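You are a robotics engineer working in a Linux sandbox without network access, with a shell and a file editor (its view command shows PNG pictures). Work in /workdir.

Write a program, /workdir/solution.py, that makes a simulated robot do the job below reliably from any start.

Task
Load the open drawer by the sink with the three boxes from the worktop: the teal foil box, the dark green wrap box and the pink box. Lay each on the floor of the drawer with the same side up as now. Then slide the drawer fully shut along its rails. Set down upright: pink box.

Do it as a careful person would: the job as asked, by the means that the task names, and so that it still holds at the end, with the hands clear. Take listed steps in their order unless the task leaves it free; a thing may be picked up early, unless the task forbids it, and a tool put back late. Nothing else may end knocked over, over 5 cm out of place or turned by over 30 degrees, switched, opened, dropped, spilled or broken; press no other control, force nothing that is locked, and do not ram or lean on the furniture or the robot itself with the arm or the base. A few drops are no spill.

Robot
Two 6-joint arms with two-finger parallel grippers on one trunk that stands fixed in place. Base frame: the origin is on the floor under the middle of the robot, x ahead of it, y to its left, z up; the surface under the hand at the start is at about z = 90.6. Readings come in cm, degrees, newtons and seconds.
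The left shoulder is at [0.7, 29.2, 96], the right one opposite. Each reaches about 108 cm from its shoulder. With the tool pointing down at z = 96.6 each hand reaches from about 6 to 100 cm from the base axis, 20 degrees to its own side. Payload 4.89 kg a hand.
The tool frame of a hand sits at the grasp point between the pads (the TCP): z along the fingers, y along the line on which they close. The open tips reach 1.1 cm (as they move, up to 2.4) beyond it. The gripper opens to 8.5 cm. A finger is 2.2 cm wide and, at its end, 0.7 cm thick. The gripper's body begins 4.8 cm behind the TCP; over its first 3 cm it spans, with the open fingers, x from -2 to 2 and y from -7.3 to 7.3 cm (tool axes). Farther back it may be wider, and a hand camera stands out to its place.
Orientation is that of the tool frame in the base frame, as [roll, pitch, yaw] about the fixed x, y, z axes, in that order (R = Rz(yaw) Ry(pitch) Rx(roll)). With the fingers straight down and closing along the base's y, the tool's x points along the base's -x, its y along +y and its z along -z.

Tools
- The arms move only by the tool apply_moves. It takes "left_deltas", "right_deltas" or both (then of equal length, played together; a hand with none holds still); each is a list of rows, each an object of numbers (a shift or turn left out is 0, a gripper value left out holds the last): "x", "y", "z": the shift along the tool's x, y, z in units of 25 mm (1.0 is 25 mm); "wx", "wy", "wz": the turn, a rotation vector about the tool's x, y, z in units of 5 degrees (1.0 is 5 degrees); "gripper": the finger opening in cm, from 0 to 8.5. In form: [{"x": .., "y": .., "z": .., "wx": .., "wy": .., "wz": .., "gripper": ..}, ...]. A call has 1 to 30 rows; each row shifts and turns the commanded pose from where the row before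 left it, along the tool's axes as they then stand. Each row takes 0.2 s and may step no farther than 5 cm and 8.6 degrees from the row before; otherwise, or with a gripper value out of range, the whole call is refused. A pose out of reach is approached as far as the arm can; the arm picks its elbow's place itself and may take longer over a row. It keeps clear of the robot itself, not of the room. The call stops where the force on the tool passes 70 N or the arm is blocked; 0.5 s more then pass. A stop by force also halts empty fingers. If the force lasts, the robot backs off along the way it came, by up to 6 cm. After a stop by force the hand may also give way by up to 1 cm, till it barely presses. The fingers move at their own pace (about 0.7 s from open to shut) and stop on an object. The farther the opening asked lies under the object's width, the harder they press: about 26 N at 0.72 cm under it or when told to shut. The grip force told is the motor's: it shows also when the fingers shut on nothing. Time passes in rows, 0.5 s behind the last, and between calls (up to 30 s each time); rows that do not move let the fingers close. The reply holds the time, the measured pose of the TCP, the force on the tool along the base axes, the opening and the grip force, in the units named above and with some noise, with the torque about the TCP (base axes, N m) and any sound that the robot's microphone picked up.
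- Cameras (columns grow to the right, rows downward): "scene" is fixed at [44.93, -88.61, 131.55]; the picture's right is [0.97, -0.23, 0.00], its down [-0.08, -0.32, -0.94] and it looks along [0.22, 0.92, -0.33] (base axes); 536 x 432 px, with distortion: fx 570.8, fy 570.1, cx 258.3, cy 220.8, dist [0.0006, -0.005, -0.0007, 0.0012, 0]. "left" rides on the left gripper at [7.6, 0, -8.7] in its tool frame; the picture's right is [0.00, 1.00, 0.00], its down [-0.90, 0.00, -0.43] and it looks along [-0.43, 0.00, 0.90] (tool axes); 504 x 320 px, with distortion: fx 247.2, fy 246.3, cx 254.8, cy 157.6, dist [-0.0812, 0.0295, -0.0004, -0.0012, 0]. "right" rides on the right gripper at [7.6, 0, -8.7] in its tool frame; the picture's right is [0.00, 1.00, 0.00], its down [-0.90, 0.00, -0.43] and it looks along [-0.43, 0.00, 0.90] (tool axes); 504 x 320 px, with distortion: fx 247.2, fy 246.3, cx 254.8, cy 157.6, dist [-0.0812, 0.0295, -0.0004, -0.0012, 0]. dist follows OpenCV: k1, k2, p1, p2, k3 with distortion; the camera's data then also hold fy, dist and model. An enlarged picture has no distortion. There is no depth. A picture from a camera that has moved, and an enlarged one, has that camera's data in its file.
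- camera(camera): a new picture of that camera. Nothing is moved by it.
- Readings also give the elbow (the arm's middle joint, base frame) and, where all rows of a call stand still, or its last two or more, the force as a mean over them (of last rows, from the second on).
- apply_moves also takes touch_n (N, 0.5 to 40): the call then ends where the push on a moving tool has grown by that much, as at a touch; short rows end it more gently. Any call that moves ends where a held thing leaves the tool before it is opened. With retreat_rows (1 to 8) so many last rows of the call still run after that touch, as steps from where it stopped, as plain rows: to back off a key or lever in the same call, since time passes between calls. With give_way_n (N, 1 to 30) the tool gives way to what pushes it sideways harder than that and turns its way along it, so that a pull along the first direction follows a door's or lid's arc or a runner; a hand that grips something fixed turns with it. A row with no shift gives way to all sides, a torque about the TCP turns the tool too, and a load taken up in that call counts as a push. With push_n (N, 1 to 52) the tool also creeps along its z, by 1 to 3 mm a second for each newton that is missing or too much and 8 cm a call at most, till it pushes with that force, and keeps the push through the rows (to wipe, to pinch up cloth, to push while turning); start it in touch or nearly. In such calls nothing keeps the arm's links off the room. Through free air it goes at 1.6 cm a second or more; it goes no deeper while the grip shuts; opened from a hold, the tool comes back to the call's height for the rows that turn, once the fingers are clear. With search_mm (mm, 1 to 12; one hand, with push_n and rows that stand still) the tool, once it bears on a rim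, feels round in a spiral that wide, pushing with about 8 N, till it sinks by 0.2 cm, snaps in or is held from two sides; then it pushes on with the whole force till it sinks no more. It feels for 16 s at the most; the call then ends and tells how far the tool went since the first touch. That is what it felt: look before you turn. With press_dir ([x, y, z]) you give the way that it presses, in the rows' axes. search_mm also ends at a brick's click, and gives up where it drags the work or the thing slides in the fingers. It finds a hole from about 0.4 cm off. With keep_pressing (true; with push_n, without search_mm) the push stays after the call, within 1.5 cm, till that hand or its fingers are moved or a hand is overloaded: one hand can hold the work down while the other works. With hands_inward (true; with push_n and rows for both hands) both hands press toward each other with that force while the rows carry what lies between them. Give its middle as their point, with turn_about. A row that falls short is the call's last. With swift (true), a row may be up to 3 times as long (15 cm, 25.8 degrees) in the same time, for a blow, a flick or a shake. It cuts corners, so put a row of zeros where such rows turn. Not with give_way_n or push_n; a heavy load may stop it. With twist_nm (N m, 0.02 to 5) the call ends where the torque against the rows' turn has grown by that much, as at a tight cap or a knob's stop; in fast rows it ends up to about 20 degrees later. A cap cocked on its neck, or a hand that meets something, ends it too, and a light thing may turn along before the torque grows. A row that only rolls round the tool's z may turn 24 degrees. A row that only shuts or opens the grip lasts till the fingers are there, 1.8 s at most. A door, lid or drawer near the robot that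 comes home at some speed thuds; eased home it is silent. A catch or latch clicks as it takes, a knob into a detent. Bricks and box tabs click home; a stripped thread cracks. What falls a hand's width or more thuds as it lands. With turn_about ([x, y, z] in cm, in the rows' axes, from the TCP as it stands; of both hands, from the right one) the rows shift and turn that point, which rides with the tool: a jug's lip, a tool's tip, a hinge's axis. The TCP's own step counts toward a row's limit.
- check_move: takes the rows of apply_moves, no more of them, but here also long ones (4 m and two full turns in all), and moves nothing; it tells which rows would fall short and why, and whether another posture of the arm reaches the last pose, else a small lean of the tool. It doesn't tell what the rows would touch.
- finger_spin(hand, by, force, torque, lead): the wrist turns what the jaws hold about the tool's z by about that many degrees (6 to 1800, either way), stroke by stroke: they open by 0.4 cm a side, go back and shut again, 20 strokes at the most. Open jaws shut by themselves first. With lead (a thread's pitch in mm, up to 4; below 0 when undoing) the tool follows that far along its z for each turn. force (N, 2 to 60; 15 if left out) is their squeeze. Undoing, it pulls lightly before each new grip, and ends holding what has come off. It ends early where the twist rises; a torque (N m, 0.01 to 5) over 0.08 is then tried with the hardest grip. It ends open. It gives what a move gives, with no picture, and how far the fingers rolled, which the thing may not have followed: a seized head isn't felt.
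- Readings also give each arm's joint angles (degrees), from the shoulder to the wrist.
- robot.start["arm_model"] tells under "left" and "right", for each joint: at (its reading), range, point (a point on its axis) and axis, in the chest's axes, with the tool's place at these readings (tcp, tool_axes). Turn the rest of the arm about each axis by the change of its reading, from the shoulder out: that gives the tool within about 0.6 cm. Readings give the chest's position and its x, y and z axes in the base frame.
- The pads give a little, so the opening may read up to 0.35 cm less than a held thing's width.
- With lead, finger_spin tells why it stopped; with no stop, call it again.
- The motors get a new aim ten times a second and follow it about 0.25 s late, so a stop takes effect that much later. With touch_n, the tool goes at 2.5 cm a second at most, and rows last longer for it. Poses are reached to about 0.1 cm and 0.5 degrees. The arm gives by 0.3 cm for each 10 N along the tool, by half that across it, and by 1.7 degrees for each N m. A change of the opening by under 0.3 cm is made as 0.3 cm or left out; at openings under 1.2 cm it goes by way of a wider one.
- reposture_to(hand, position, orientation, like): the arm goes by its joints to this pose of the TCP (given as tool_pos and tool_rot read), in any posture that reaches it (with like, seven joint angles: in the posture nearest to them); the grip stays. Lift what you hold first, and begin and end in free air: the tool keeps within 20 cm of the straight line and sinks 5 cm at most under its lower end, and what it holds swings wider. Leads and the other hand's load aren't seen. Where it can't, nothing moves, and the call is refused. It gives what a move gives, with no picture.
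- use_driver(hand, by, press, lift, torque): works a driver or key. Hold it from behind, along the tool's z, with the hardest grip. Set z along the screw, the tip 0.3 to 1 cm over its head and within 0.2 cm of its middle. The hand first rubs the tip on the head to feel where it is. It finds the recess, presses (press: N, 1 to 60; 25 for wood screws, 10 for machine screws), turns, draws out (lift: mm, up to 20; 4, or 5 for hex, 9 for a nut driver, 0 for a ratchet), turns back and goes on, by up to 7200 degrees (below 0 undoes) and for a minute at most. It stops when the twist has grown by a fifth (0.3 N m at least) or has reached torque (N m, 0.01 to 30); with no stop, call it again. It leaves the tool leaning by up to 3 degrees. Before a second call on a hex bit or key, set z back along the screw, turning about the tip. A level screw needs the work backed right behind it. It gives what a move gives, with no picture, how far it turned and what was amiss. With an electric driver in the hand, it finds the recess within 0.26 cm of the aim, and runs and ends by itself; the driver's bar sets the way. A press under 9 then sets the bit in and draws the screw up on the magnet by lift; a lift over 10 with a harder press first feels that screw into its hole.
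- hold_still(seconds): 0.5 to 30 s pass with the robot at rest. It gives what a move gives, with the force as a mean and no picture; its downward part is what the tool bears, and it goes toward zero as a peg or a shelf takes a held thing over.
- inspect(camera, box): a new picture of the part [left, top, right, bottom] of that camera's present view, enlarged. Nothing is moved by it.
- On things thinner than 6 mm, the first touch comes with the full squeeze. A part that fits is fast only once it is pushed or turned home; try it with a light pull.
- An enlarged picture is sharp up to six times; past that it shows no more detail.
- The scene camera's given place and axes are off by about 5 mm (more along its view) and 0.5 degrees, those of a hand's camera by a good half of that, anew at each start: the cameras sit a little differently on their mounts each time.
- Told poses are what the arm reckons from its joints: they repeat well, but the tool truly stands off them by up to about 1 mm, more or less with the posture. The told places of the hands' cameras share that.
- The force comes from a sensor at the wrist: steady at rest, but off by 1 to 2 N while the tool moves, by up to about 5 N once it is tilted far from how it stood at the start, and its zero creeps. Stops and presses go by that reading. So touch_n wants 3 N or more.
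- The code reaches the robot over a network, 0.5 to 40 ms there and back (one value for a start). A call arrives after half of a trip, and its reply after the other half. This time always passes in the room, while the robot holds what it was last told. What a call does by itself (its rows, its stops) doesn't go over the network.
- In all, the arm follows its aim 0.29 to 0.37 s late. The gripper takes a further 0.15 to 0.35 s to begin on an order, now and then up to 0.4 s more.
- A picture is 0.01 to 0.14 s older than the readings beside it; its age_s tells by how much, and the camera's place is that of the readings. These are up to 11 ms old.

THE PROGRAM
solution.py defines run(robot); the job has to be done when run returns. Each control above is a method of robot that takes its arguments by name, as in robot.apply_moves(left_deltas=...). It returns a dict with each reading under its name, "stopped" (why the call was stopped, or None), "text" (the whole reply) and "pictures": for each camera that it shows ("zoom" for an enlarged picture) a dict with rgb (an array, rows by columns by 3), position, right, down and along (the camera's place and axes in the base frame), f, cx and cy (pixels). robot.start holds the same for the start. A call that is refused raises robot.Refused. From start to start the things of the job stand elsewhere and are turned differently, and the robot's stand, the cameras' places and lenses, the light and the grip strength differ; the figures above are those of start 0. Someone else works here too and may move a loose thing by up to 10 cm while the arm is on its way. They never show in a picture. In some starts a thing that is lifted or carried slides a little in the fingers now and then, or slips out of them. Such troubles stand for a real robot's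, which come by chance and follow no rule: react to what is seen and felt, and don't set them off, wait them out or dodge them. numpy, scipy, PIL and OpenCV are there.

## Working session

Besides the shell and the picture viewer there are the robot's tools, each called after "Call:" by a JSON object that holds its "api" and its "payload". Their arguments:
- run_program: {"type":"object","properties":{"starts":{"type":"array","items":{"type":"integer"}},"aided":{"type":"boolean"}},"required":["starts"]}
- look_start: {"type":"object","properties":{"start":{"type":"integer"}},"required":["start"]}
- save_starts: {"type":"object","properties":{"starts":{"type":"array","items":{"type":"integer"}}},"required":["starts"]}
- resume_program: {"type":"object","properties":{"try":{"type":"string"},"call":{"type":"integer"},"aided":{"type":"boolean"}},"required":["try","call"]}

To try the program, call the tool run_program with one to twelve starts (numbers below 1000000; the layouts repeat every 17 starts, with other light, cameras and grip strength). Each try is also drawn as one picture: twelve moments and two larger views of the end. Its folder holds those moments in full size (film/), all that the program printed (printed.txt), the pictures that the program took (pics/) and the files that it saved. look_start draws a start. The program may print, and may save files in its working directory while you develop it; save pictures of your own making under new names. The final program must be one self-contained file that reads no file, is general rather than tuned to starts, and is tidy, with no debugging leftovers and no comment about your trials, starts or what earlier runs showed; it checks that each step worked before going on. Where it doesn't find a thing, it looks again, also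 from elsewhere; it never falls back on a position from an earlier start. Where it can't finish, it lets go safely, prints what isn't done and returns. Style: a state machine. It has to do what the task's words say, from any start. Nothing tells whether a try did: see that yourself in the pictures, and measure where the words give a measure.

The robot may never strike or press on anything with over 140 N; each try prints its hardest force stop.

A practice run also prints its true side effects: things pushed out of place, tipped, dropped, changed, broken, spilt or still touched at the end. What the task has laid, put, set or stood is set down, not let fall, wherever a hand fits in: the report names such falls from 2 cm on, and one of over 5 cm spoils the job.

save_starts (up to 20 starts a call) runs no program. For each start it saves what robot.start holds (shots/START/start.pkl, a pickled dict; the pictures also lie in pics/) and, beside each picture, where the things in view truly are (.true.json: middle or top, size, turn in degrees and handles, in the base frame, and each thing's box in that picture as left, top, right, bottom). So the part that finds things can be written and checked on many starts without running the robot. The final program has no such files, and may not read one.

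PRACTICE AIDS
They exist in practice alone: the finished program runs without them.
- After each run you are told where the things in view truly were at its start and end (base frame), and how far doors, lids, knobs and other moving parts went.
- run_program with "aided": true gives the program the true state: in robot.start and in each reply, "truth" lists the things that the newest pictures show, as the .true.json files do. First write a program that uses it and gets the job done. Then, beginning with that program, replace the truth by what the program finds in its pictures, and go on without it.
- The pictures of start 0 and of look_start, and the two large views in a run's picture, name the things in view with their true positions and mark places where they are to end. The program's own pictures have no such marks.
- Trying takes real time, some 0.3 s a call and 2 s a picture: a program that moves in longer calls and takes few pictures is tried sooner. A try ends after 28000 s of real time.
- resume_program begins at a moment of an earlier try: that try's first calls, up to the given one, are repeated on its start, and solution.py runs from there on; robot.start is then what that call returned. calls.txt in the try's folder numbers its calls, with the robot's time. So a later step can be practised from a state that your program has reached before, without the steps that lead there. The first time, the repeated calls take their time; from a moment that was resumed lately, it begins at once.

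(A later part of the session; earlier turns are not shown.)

View /workdir/v/m0.png

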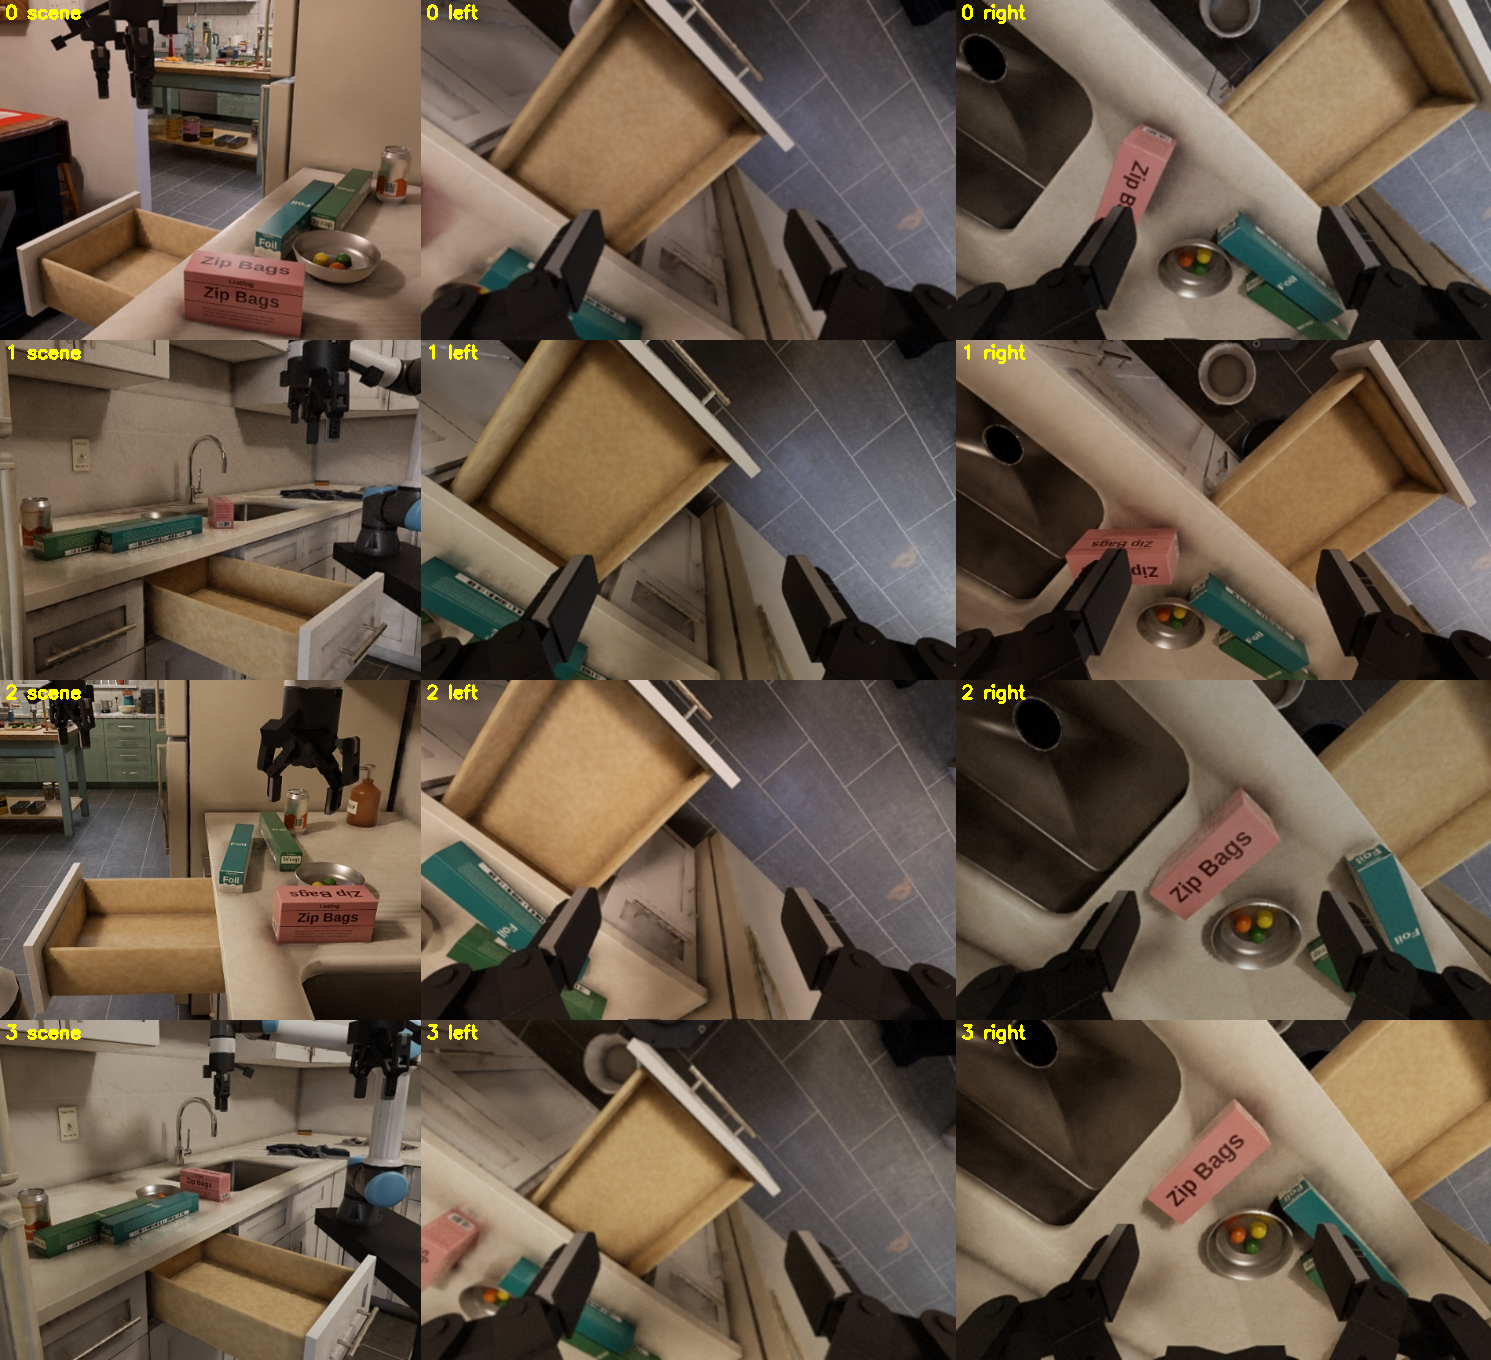

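View /workdir/v/m1.png

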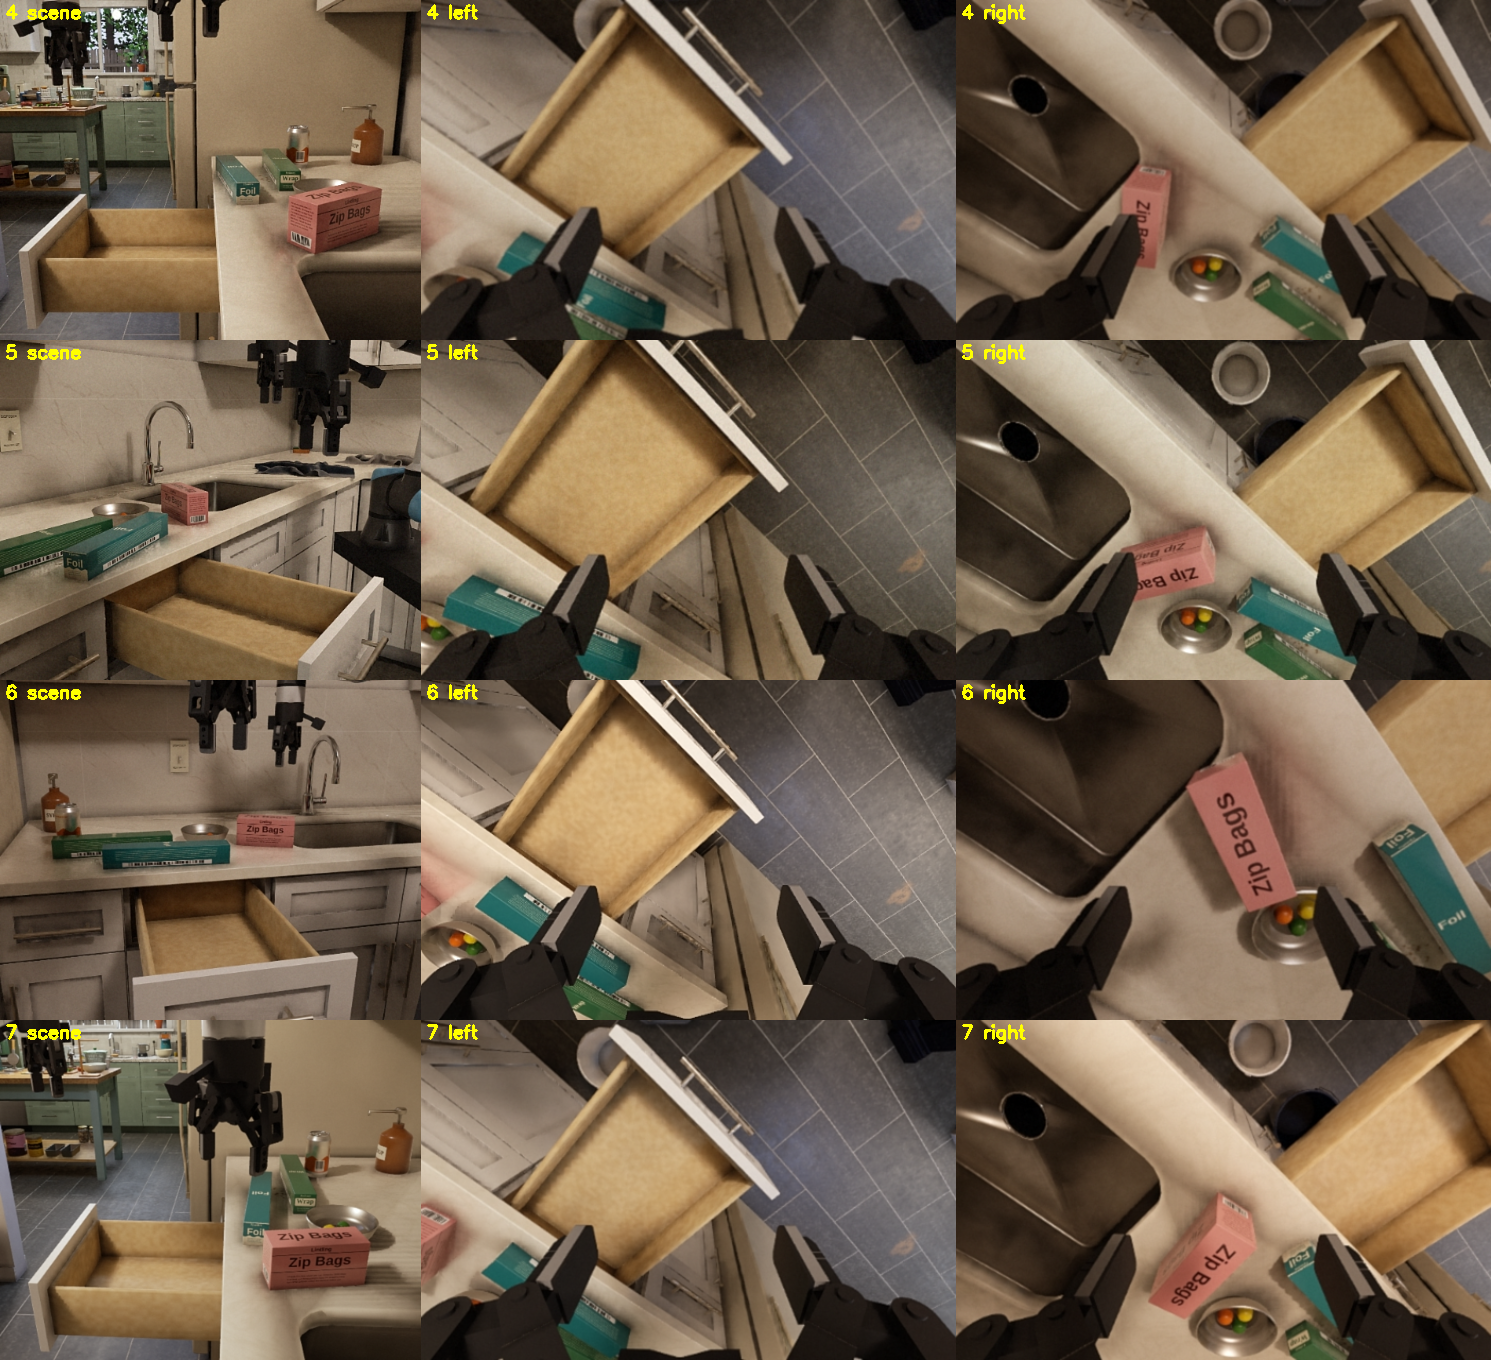

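View /workdir/v/m2.png

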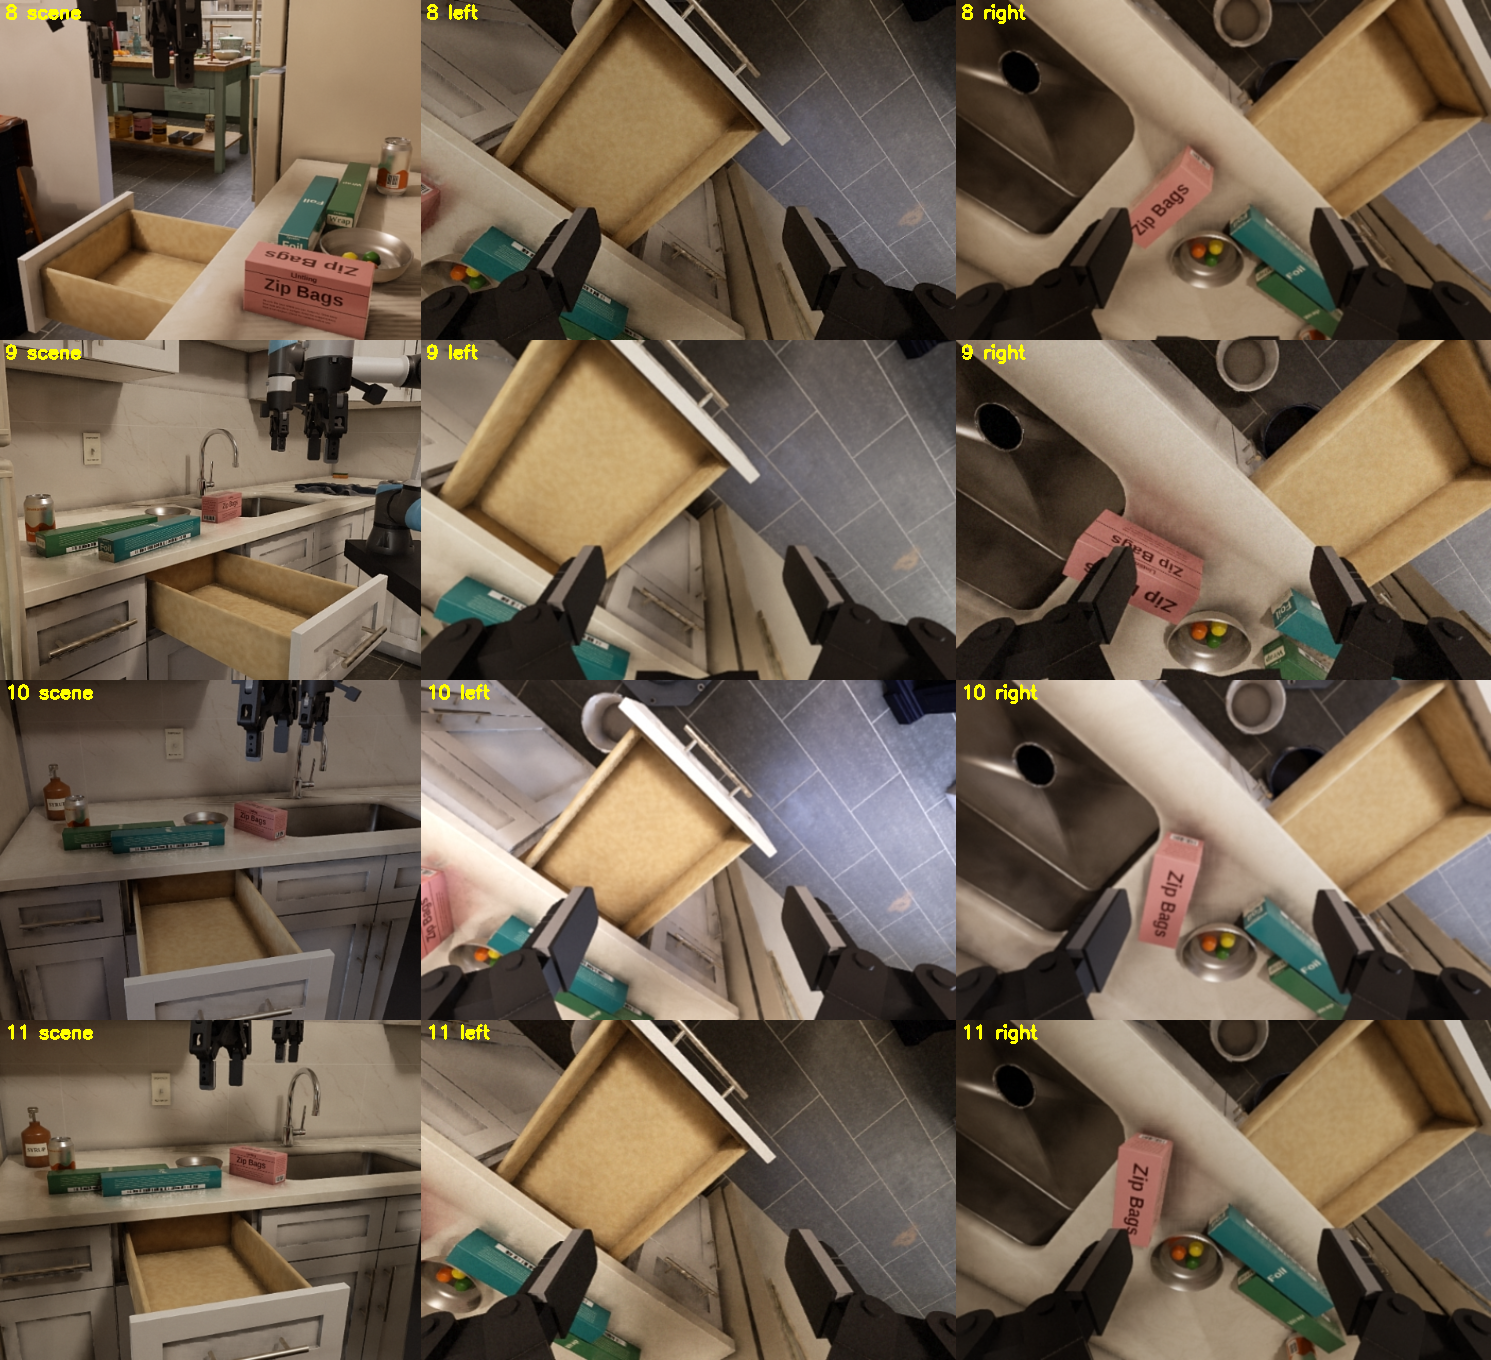

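View /workdir/v/m3.png

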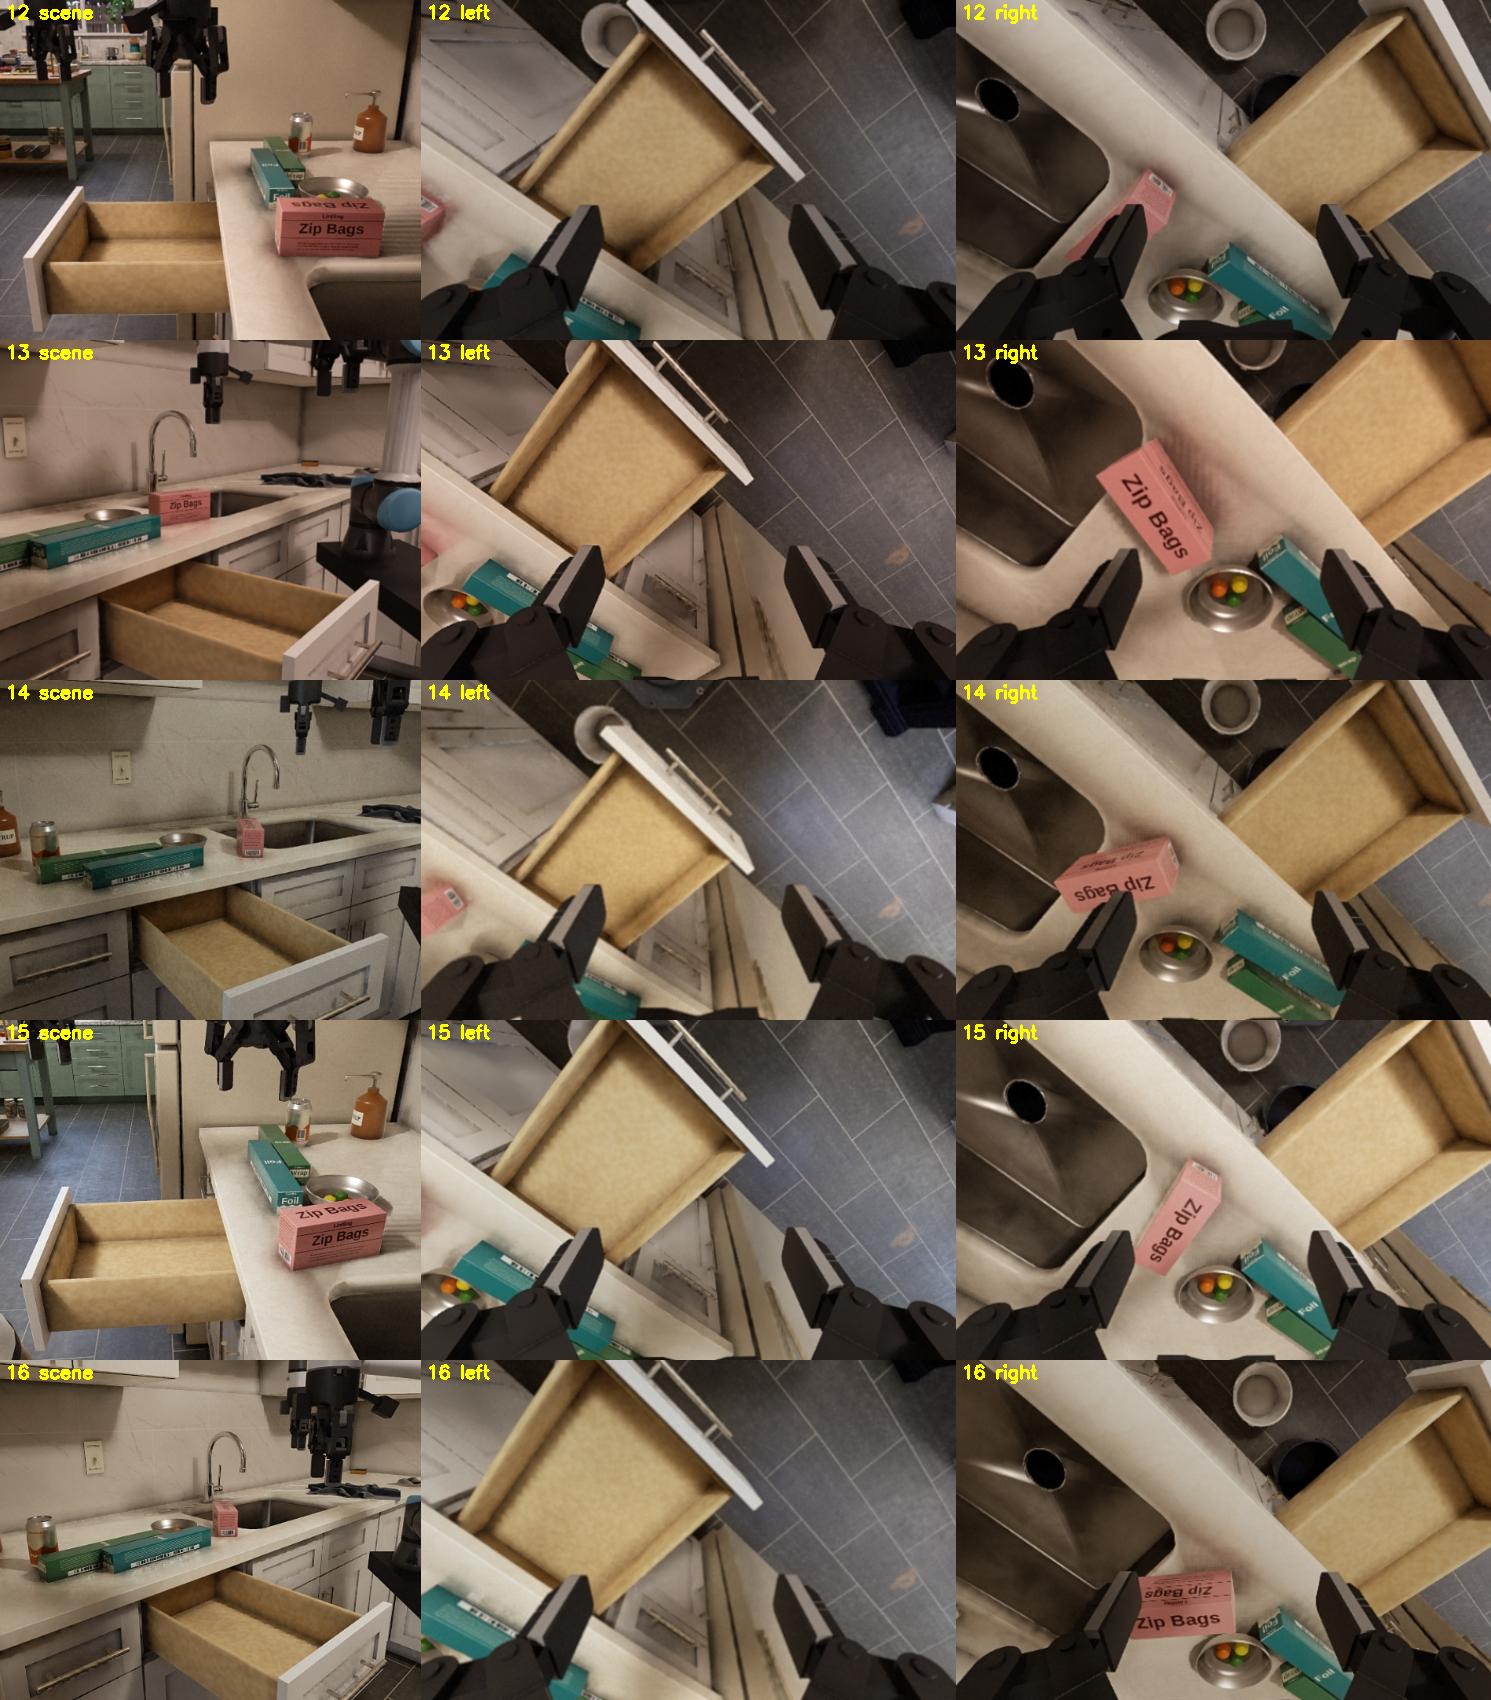

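```bash
cd /workdir; cat > dev.py <<'E'
import json,pickle,numpy as np,cv2
def load(s):
    d=pickle.load(open(f'shots/{s}/start.pkl','rb'))
    th={}
    for c in ['scene','left','right']:
        for t in json.load(open(f'shots/{s}/pics/000_{c}.true.json'))['things']:
            th.setdefault(t['name'],t)
    return d,th
def proj(p,P):
    P=np.asarray(P,float).reshape(-1,3)-p['position']
    z=P@p['along']; x=P@p['right']/z; y=P@p['down']/z
    k1,k2,p1,p2,k3=p.get('dist',np.zeros(5))
    r2=x*x+y*y; k=1+k1*r2+k2*r2*r2+k3*r2**3
    xd=x*k+2*p1*x*y+p2*(r2+2*x*x); yd=y*k+p1*(r2+2*y*y)+2*p2*x*y
    return np.c_[p['f']*xd+p['cx'],p.get('fy',p['f'])*yd+p['cy']]
def ray(p,px):
    K=np.array([[p['f'],0,p['cx']],[0,p.get('fy',p['f']),p['cy']],[0,0,1]])
    n=cv2.undistortPoints(np.array(px,float).reshape(-1,1,2),K,np.array(p.get('dist',np.zeros(5)))).reshape(-1,2)
    return n[:,:1]*p['right']+n[:,1:]*p['down']+p['along']
U=np.array([-1,1,0])/2**.5; V=np.array([1,1,0])/2**.5; Z=np.array([0,0,1.])
E
cat > ov.py <<'E'
from dev import *
import sys
def line(im,p,a,b,S,col):
    q=proj(p,np.linspace(a,b,20)); q=((q+.5)*S-.5)
    cv2.polylines(im,[np.round(q*16).astype(np.int32)],False,col,1,cv2.LINE_AA,4)
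def rect(im,p,c,u0,u1,v0,v1,z,S,col):
    P=[c+U*a+V*b+Z*z for a,b in[(u0,v0),(u1,v0),(u1,v1),(u0,v1)]]
    for i in range(4): line(im,p,P[i],P[(i+1)%4],S,col)
out=[]
for s,cam in [(2,'scene'),(6,'scene'),(0,'left'),(5,'right')]:
    d,th=load(s); p=d['pictures'][cam]; S=2
    im=cv2.resize(p['rgb'][:,:,::-1],None,fx=S,fy=S,interpolation=cv2.INTER_CUBIC)
    c=np.array(th['wrap cabinet drawer inside']['top']);c[2]=0
    rect(im,p,c,-19.4,19.4,-14.4,14.4,73.2,S,(0,255,0))
    rect(im,p,c,-19.4,19.4,-14.4,14.4,84,S,(0,255,255))
    rect(im,p,c,20.5,22.5,-18,18,86.5,S,(255,0,255))
    line(im,p,c-15*U-40*V+91.4*Z,c-15*U+45*V+91.4*Z,S,(0,0,255))
    out.append(im[:,:1000])
cv2.imwrite('v/ov.png',np.vstack([np.hstack(out[:2]),np.hstack(out[2:])]))
E
python3 ov.py
```

```text
(no output)
```

View /workdir/v/ov.png

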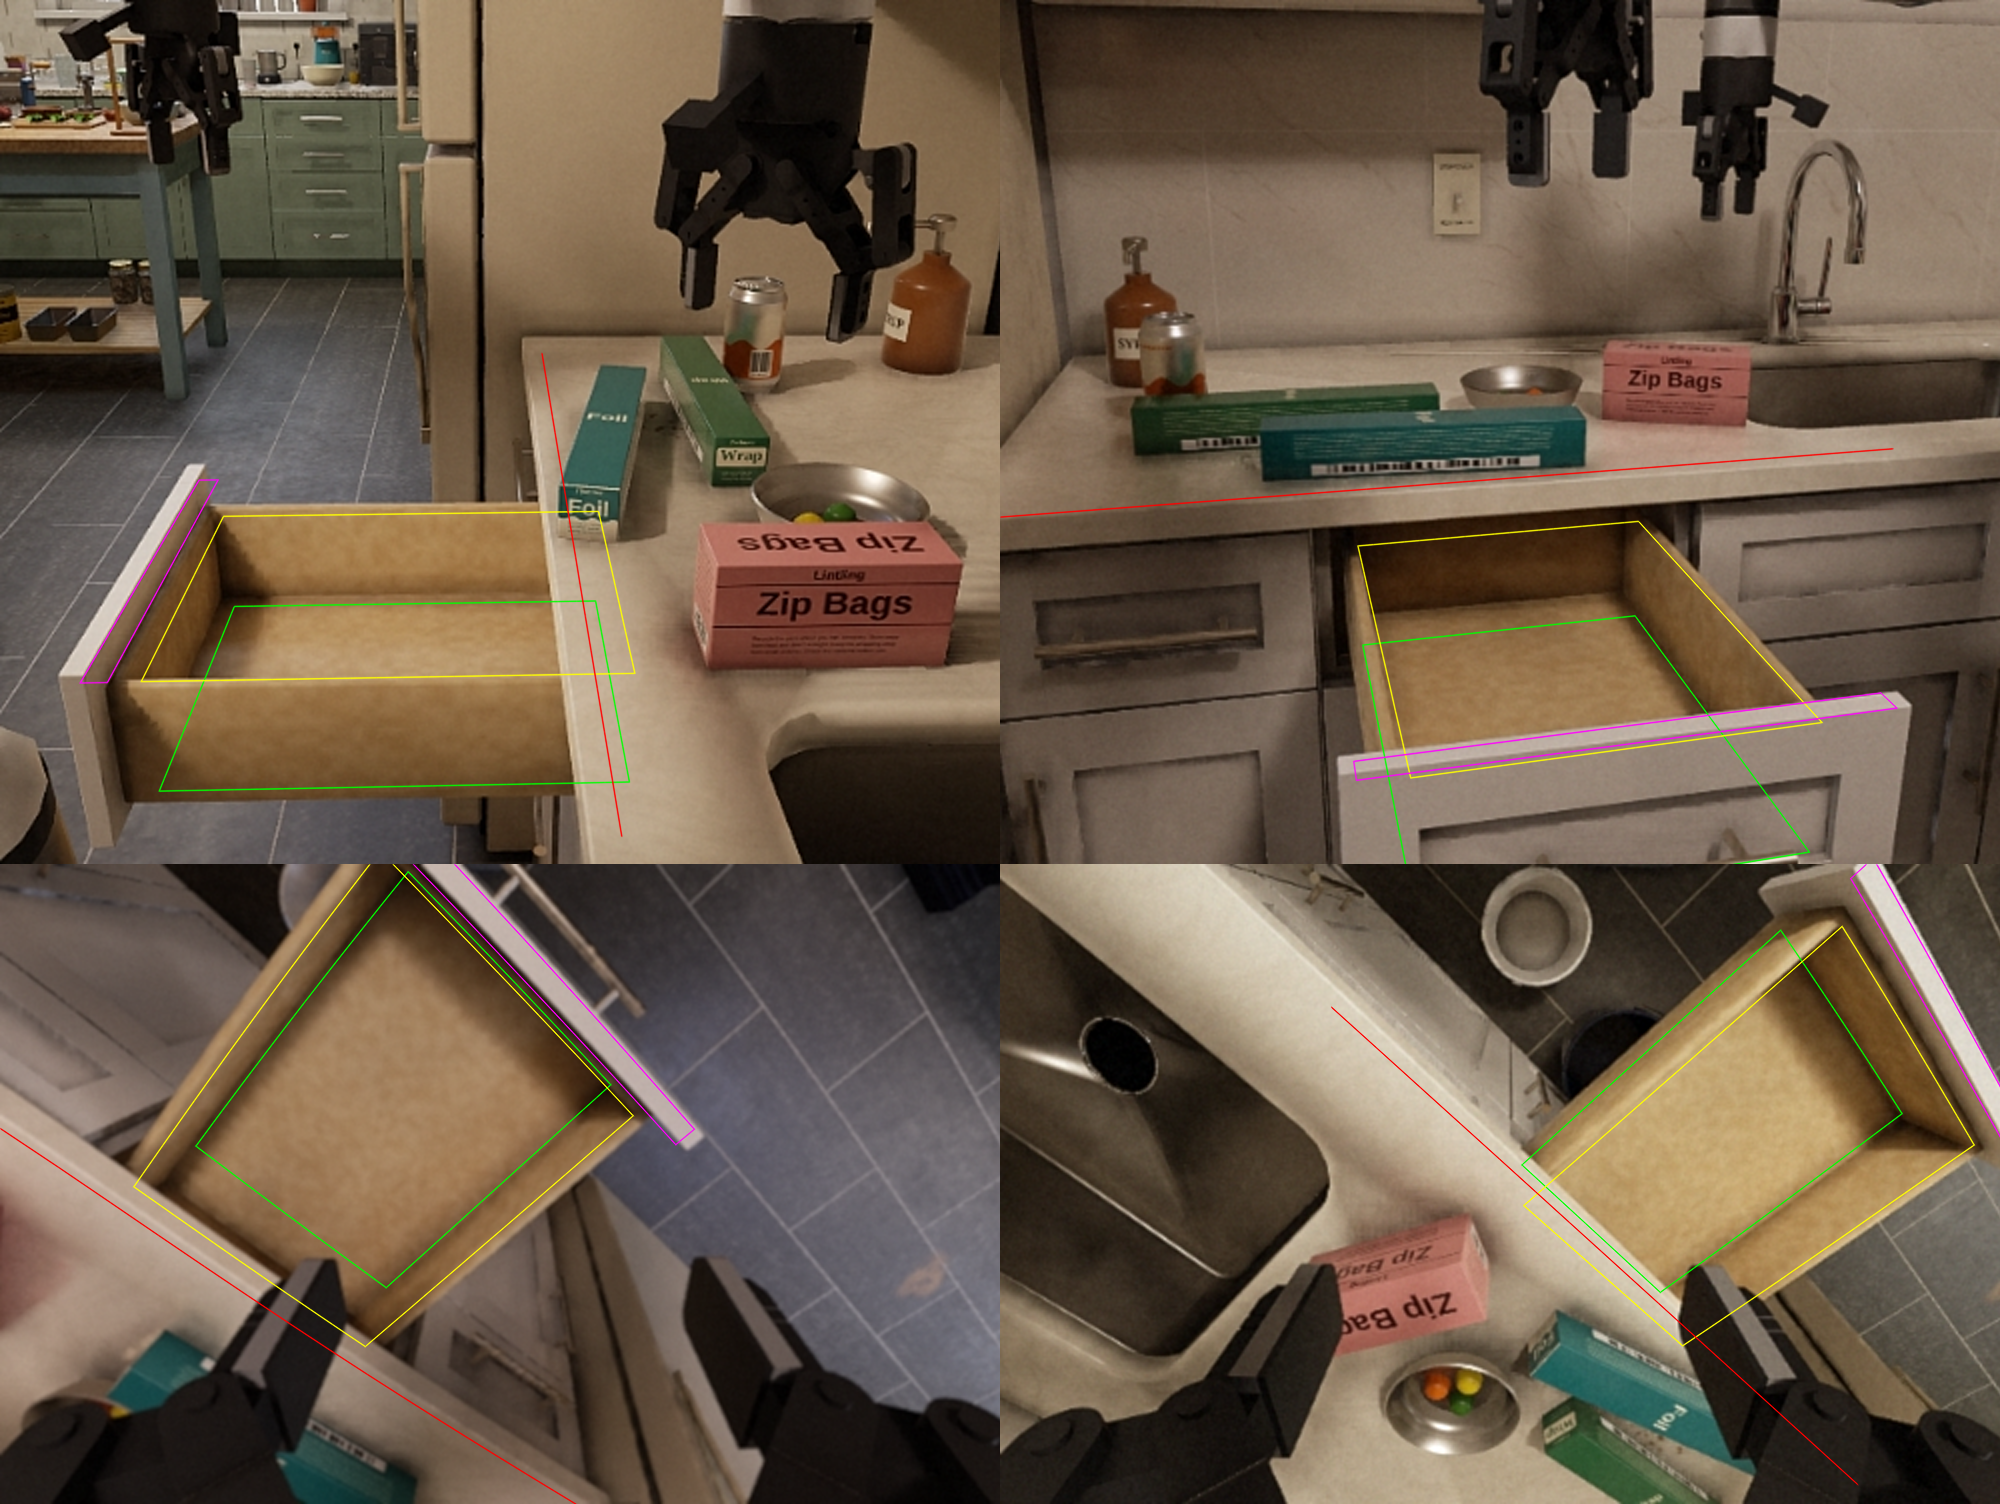

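```bash
cd /workdir; cat > solution.py <<'E'
import numpy as np, pickle, time
from scipy.spatial.transform import Rotation as Rot
U=np.array([-1,1,0])/2**.5; V=np.array([1,1,0])/2**.5; Z=np.array([0,0,1.])
def down(az,lean=0):
    a=np.radians(az); x=np.array([np.cos(a),np.sin(a),0]); z=-Z
    R=np.c_[x,np.cross(z,x),z]
    return R@Rot.from_euler('y',lean,degrees=True).as_matrix()
class B:
    def __init__(s,robot): s.r=robot; s.last=robot.start; s.log=[robot.start]
    def pose(s,h): return np.array(s.last[h+'_tool_pos']),Rot.from_euler('xyz',s.last[h+'_tool_rot'],degrees=True).as_matrix()
    def rows(s,h,p1,R1,step=4,ang=8,grip=None):
        p0,R0=s.pose(h)
        w=Rot.from_matrix(R0.T@R1).as_rotvec(degrees=True)
        n=max(1,int(np.ceil(max(np.linalg.norm(p1-p0)/step,np.linalg.norm(w)/ang))))
        rows=[]
        for i in range(n):
            R=R0@Rot.from_rotvec(w*i/n,degrees=True).as_matrix()
            d=R.T@(p1-p0)/n/2.5
            rows.append(dict(zip(['x','y','z','wx','wy','wz'],map(float,[*d,*(w/n/5)]))))
        if grip is not None: rows[0]['gripper']=grip
        return rows
    def note(s,r,tag):
        s.last={**s.last,**r}; s.log.append(dict(r,tag=tag))
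        print('---',tag,list(r.get('pictures',{})),[k for k in r if k not in s.log[0]]); print(r['text'])
        return r
    def go(s,h,p,R,tag='',step=4,grip=None,**k):
        rows=s.rows(h,np.array(p,float),R,step=step,grip=grip)
        print('GOAL',h,np.round(p,2))
        while rows:
            r=s.note(s.r.apply_moves(**{h+'_deltas':rows[:30]},**k),tag); rows=rows[30:]
            if r['stopped']: break
        return r
    def grip(s,h,g,tag=''):
        return s.note(s.r.apply_moves(**{h+'_deltas':[{'gripper':g}]}),tag)
def run(robot):
    b=B(robot)
    print([m for m in dir(robot) if not m.startswith('_')])
    T={t['name']:t for t in robot.start['truth']}
    c=np.array(T['wrap cabinet drawer inside']['top']); c0=c*[1,1,0]
    try:
        b.go('left',c0+U*22+V*32+Z*112,down(135,0),'left away')
        b.note(robot.camera(camera='left'),'camL')
        b.go('right',c0+U*2+Z*118,down(135,15),'drawer a')
        b.note(robot.camera(camera='right'),'camR')
        b.note(robot.inspect(camera='right',box=[150,50,350,180]),'zoom')
        b.go('right',c0+U*2+Z*115,down(225,15),'drawer b')
        b.go('right',c0-U*8+Z*105,down(225,15),'drawer c')
        f=np.array(T['foil box']['centre'])
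        b.go('right',f-V*5+Z*22,down(225,0),'foil a')
        r=robot.check_move(right_deltas=b.rows('right',np.array(T['wrap box']['centre']),down(225,0))); print(r)
        g=f-V*5+Z*.6
        b.go('right',g+Z*8,down(225),'foil b',grip=6.5)
        b.go('right',g,down(225),'foil c',step=2)
        b.grip('right',4.3,'shut')
        b.note(robot.hold_still(seconds=0.5),'still')
        b.go('right',g+Z*3,down(225),'lift',step=1)
        b.note(robot.hold_still(seconds=1),'still')
        b.note(robot.hold_still(seconds=5),'still')
        b.go('right',g+Z*3+U*8,down(225),'out',step=3)
        q=c0+U*(3.6+5)-V*6.9
        b.go('right',q+Z*97.5,down(135),'over',step=3)
        b.note(robot.camera(camera='left'),'camL')
        b.note(robot.camera(camera='scene'),'camS')
        b.go('right',q+Z*78,down(135),'in',step=2,touch_n=5)
        b.go('right',q+Z*75,down(135),'down',step=.3,touch_n=4)
        b.grip('right',6.2,'open')
        b.go('right',q+Z*105,down(135),'up',step=3)
    finally:
        pickle.dump(b.log,open('log.pkl','wb'))
E
```

```text
(no output)
```

Call:
{"api": "run_program", "payload": {"starts": [0], "aided": true}}

```text
start 0: the program ran to its end; ended at 49 s after 24 calls; force stops 0; side effects: none; picture: runs/002_start0/film.png
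truly, at the start (base frame, cm): foil box middle [82.8, -12.0, 93.9], turned 135.0 degrees; wrap cabinet drawer inside top [55.7, -2.2, 73.2], turned -135.0 degrees; wrap box middle [95.9, -6.6, 93.9], turned 135.0 degrees; zip bags box middle [62.9, -37.1, 95.4], turned -28.0 degrees; wrap cabinet drawer middle [52.9, 0.6, 77.0], slid to 39.0 (shut 0.0, open 40.0); lemon end middle [79.9, -27.4, 93.0], turned 135.0 degrees; scrap bowl middle [81.4, -28.9, 93.5], turned 135.0 degrees; carrot top middle [80.8, -30.9, 93.0], turned 135.0 degrees; cucumber end middle [83.4, -28.4, 93.0], turned 135.0 degrees
truly, at the end (base frame, cm): foil box middle [76.6, -5.1, 93.9], turned 92.0 degrees; wrap cabinet drawer inside top [55.7, -2.2, 73.2], turned -135.0 degrees; wrap box middle [95.9, -6.7, 93.9], turned 135.0 degrees; zip bags box middle [62.9, -37.1, 95.4], turned -28.0 degrees; wrap cabinet drawer middle [52.9, 0.6, 77.0], slid to 39.0 (shut 0.0, open 40.0)
truly, parts that move: wrap cabinet drawer slides from 0 (shut) to 400 (open) mm: 390 at the start, 390 to 390 on the way, 390 at the end; tray cabinet drawer slides from 0 (shut) to 400 (open) mm: 0 at the start, 0 to 0 on the way, 0 at the end; wrap cabinet door turns from 0 (shut) to 100 (open) degrees: 0 at the start, 0 to 0 on the way, 0 at the end
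t_finger_gap: 8.52
left_finger_force: 0.0
left_joint angles: [-7.5, 8.7, 0.0, 84.0, 92.5, 90.0, -52.5]
left_elbow: [12.4, 42.08, 138.01]
right_tool_pos: [44.75, -0.92, 75.48]
right_tool_rot: [-179.7, -0.3, 135.0]
right_force: [-1.8, 0.4, 2.6]
right_torque: [-0.1, -0.22, 0.01]
right_finger_gap: 4.24
right_finger_force: 0.1
right_joint angles: [32.9, 32.2, 0.0, 113.1, 144.9, 89.8, 77.8]
right_elbow: [24.59, -29.11, 131.99]
right joints allow a turn about the tool's z of: [90.0, -250.0]
chest position: [0.01, 0.0, 96.02]
chest axes: [[1.0, 0.0, 0.0], [0.0, 1.0, 0.0], [0.0, 0.0, 1.0]]
stopped in row 10 (right hand): the force on the tool changed by as much as was asked; the commanded pose now lies on the row's line, as far along as the tool got
--- open [] ['left_mean force', 'right_mean force', "right joints allow a turn about the tool's z of"]
time: 46.8
left_tool_pos: [62.79, 35.97, 112.0]
left_tool_rot: [-179.9, -0.1, 135.0]
left_force: [-1.0, 0.8, 0.2]
left_mean force: [-0.94, 1.05, 0.11]
left_torque: [-0.12, -0.14, -0.01]
left_finger_gap: 8.52
left_finger_force: 0.0
left_joint angles: [-7.5, 8.7, 0.0, 84.0, 92.5, 90.0, -52.5]
left_elbow: [12.4, 42.08, 138.01]
right_tool_pos: [44.75, -0.92, 75.48]
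right_tool_rot: [-179.7, -0.3, 135.0]
right_force: [-1.4, 0.1, 1.5]
right_mean force: [-1.22, 0.4, 1.52]
right_torque: [-0.02, -0.2, 0.0]
right_finger_gap: 6.24
right_finger_force: 0.1
right_joint angles: [32.9, 32.2, 0.0, 113.1, 144.9, 89.8, 77.8]
right_elbow: [24.59, -29.11, 131.99]
right joints allow a turn about the tool's z of: [90.0, -250.0]
chest position: [0.01, 0.0, 96.02]
chest axes: [[1.0, 0.0, 0.0], [0.0, 1.0, 0.0], [0.0, 0.0, 1.0]]
GOAL right [ 44.74  -1.   105.  ]
--- up [] ["right joints allow a turn about the tool's z of"]
time: 49.4
left_tool_pos: [62.79, 35.97, 112.0]
left_tool_rot: [-179.9, -0.1, 135.0]
left_force: [-1.0, 1.0, -0.1]
left_torque: [-0.14, -0.13, -0.01]
left_finger_gap: 8.52
left_finger_force: 0.1
left_joint angles: [-7.5, 8.7, 0.0, 84.0, 92.5, 90.0, -52.5]
left_elbow: [12.4, 42.08, 138.01]
right_tool_pos: [44.59, -1.1, 105.03]
right_tool_rot: [179.9, -0.2, 135.1]
right_force: [-1.3, 0.6, 0.9]
right_torque: [-0.06, -0.19, 0.03]
right_finger_gap: 6.24
right_finger_force: 0.1
right_joint angles: [32.8, 8.6, 0.0, 94.4, 103.1, 89.8, 77.7]
right_elbow: [11.0, -37.99, 138.0]
right joints allow a turn about the tool's z of: [90.0, -250.0]
chest position: [0.01, 0.0, 96.02]
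chest axes: [[1.0, 0.0, 0.0], [0.0, 1.0, 0.0], [0.0, 0.0, 1.0]]
```

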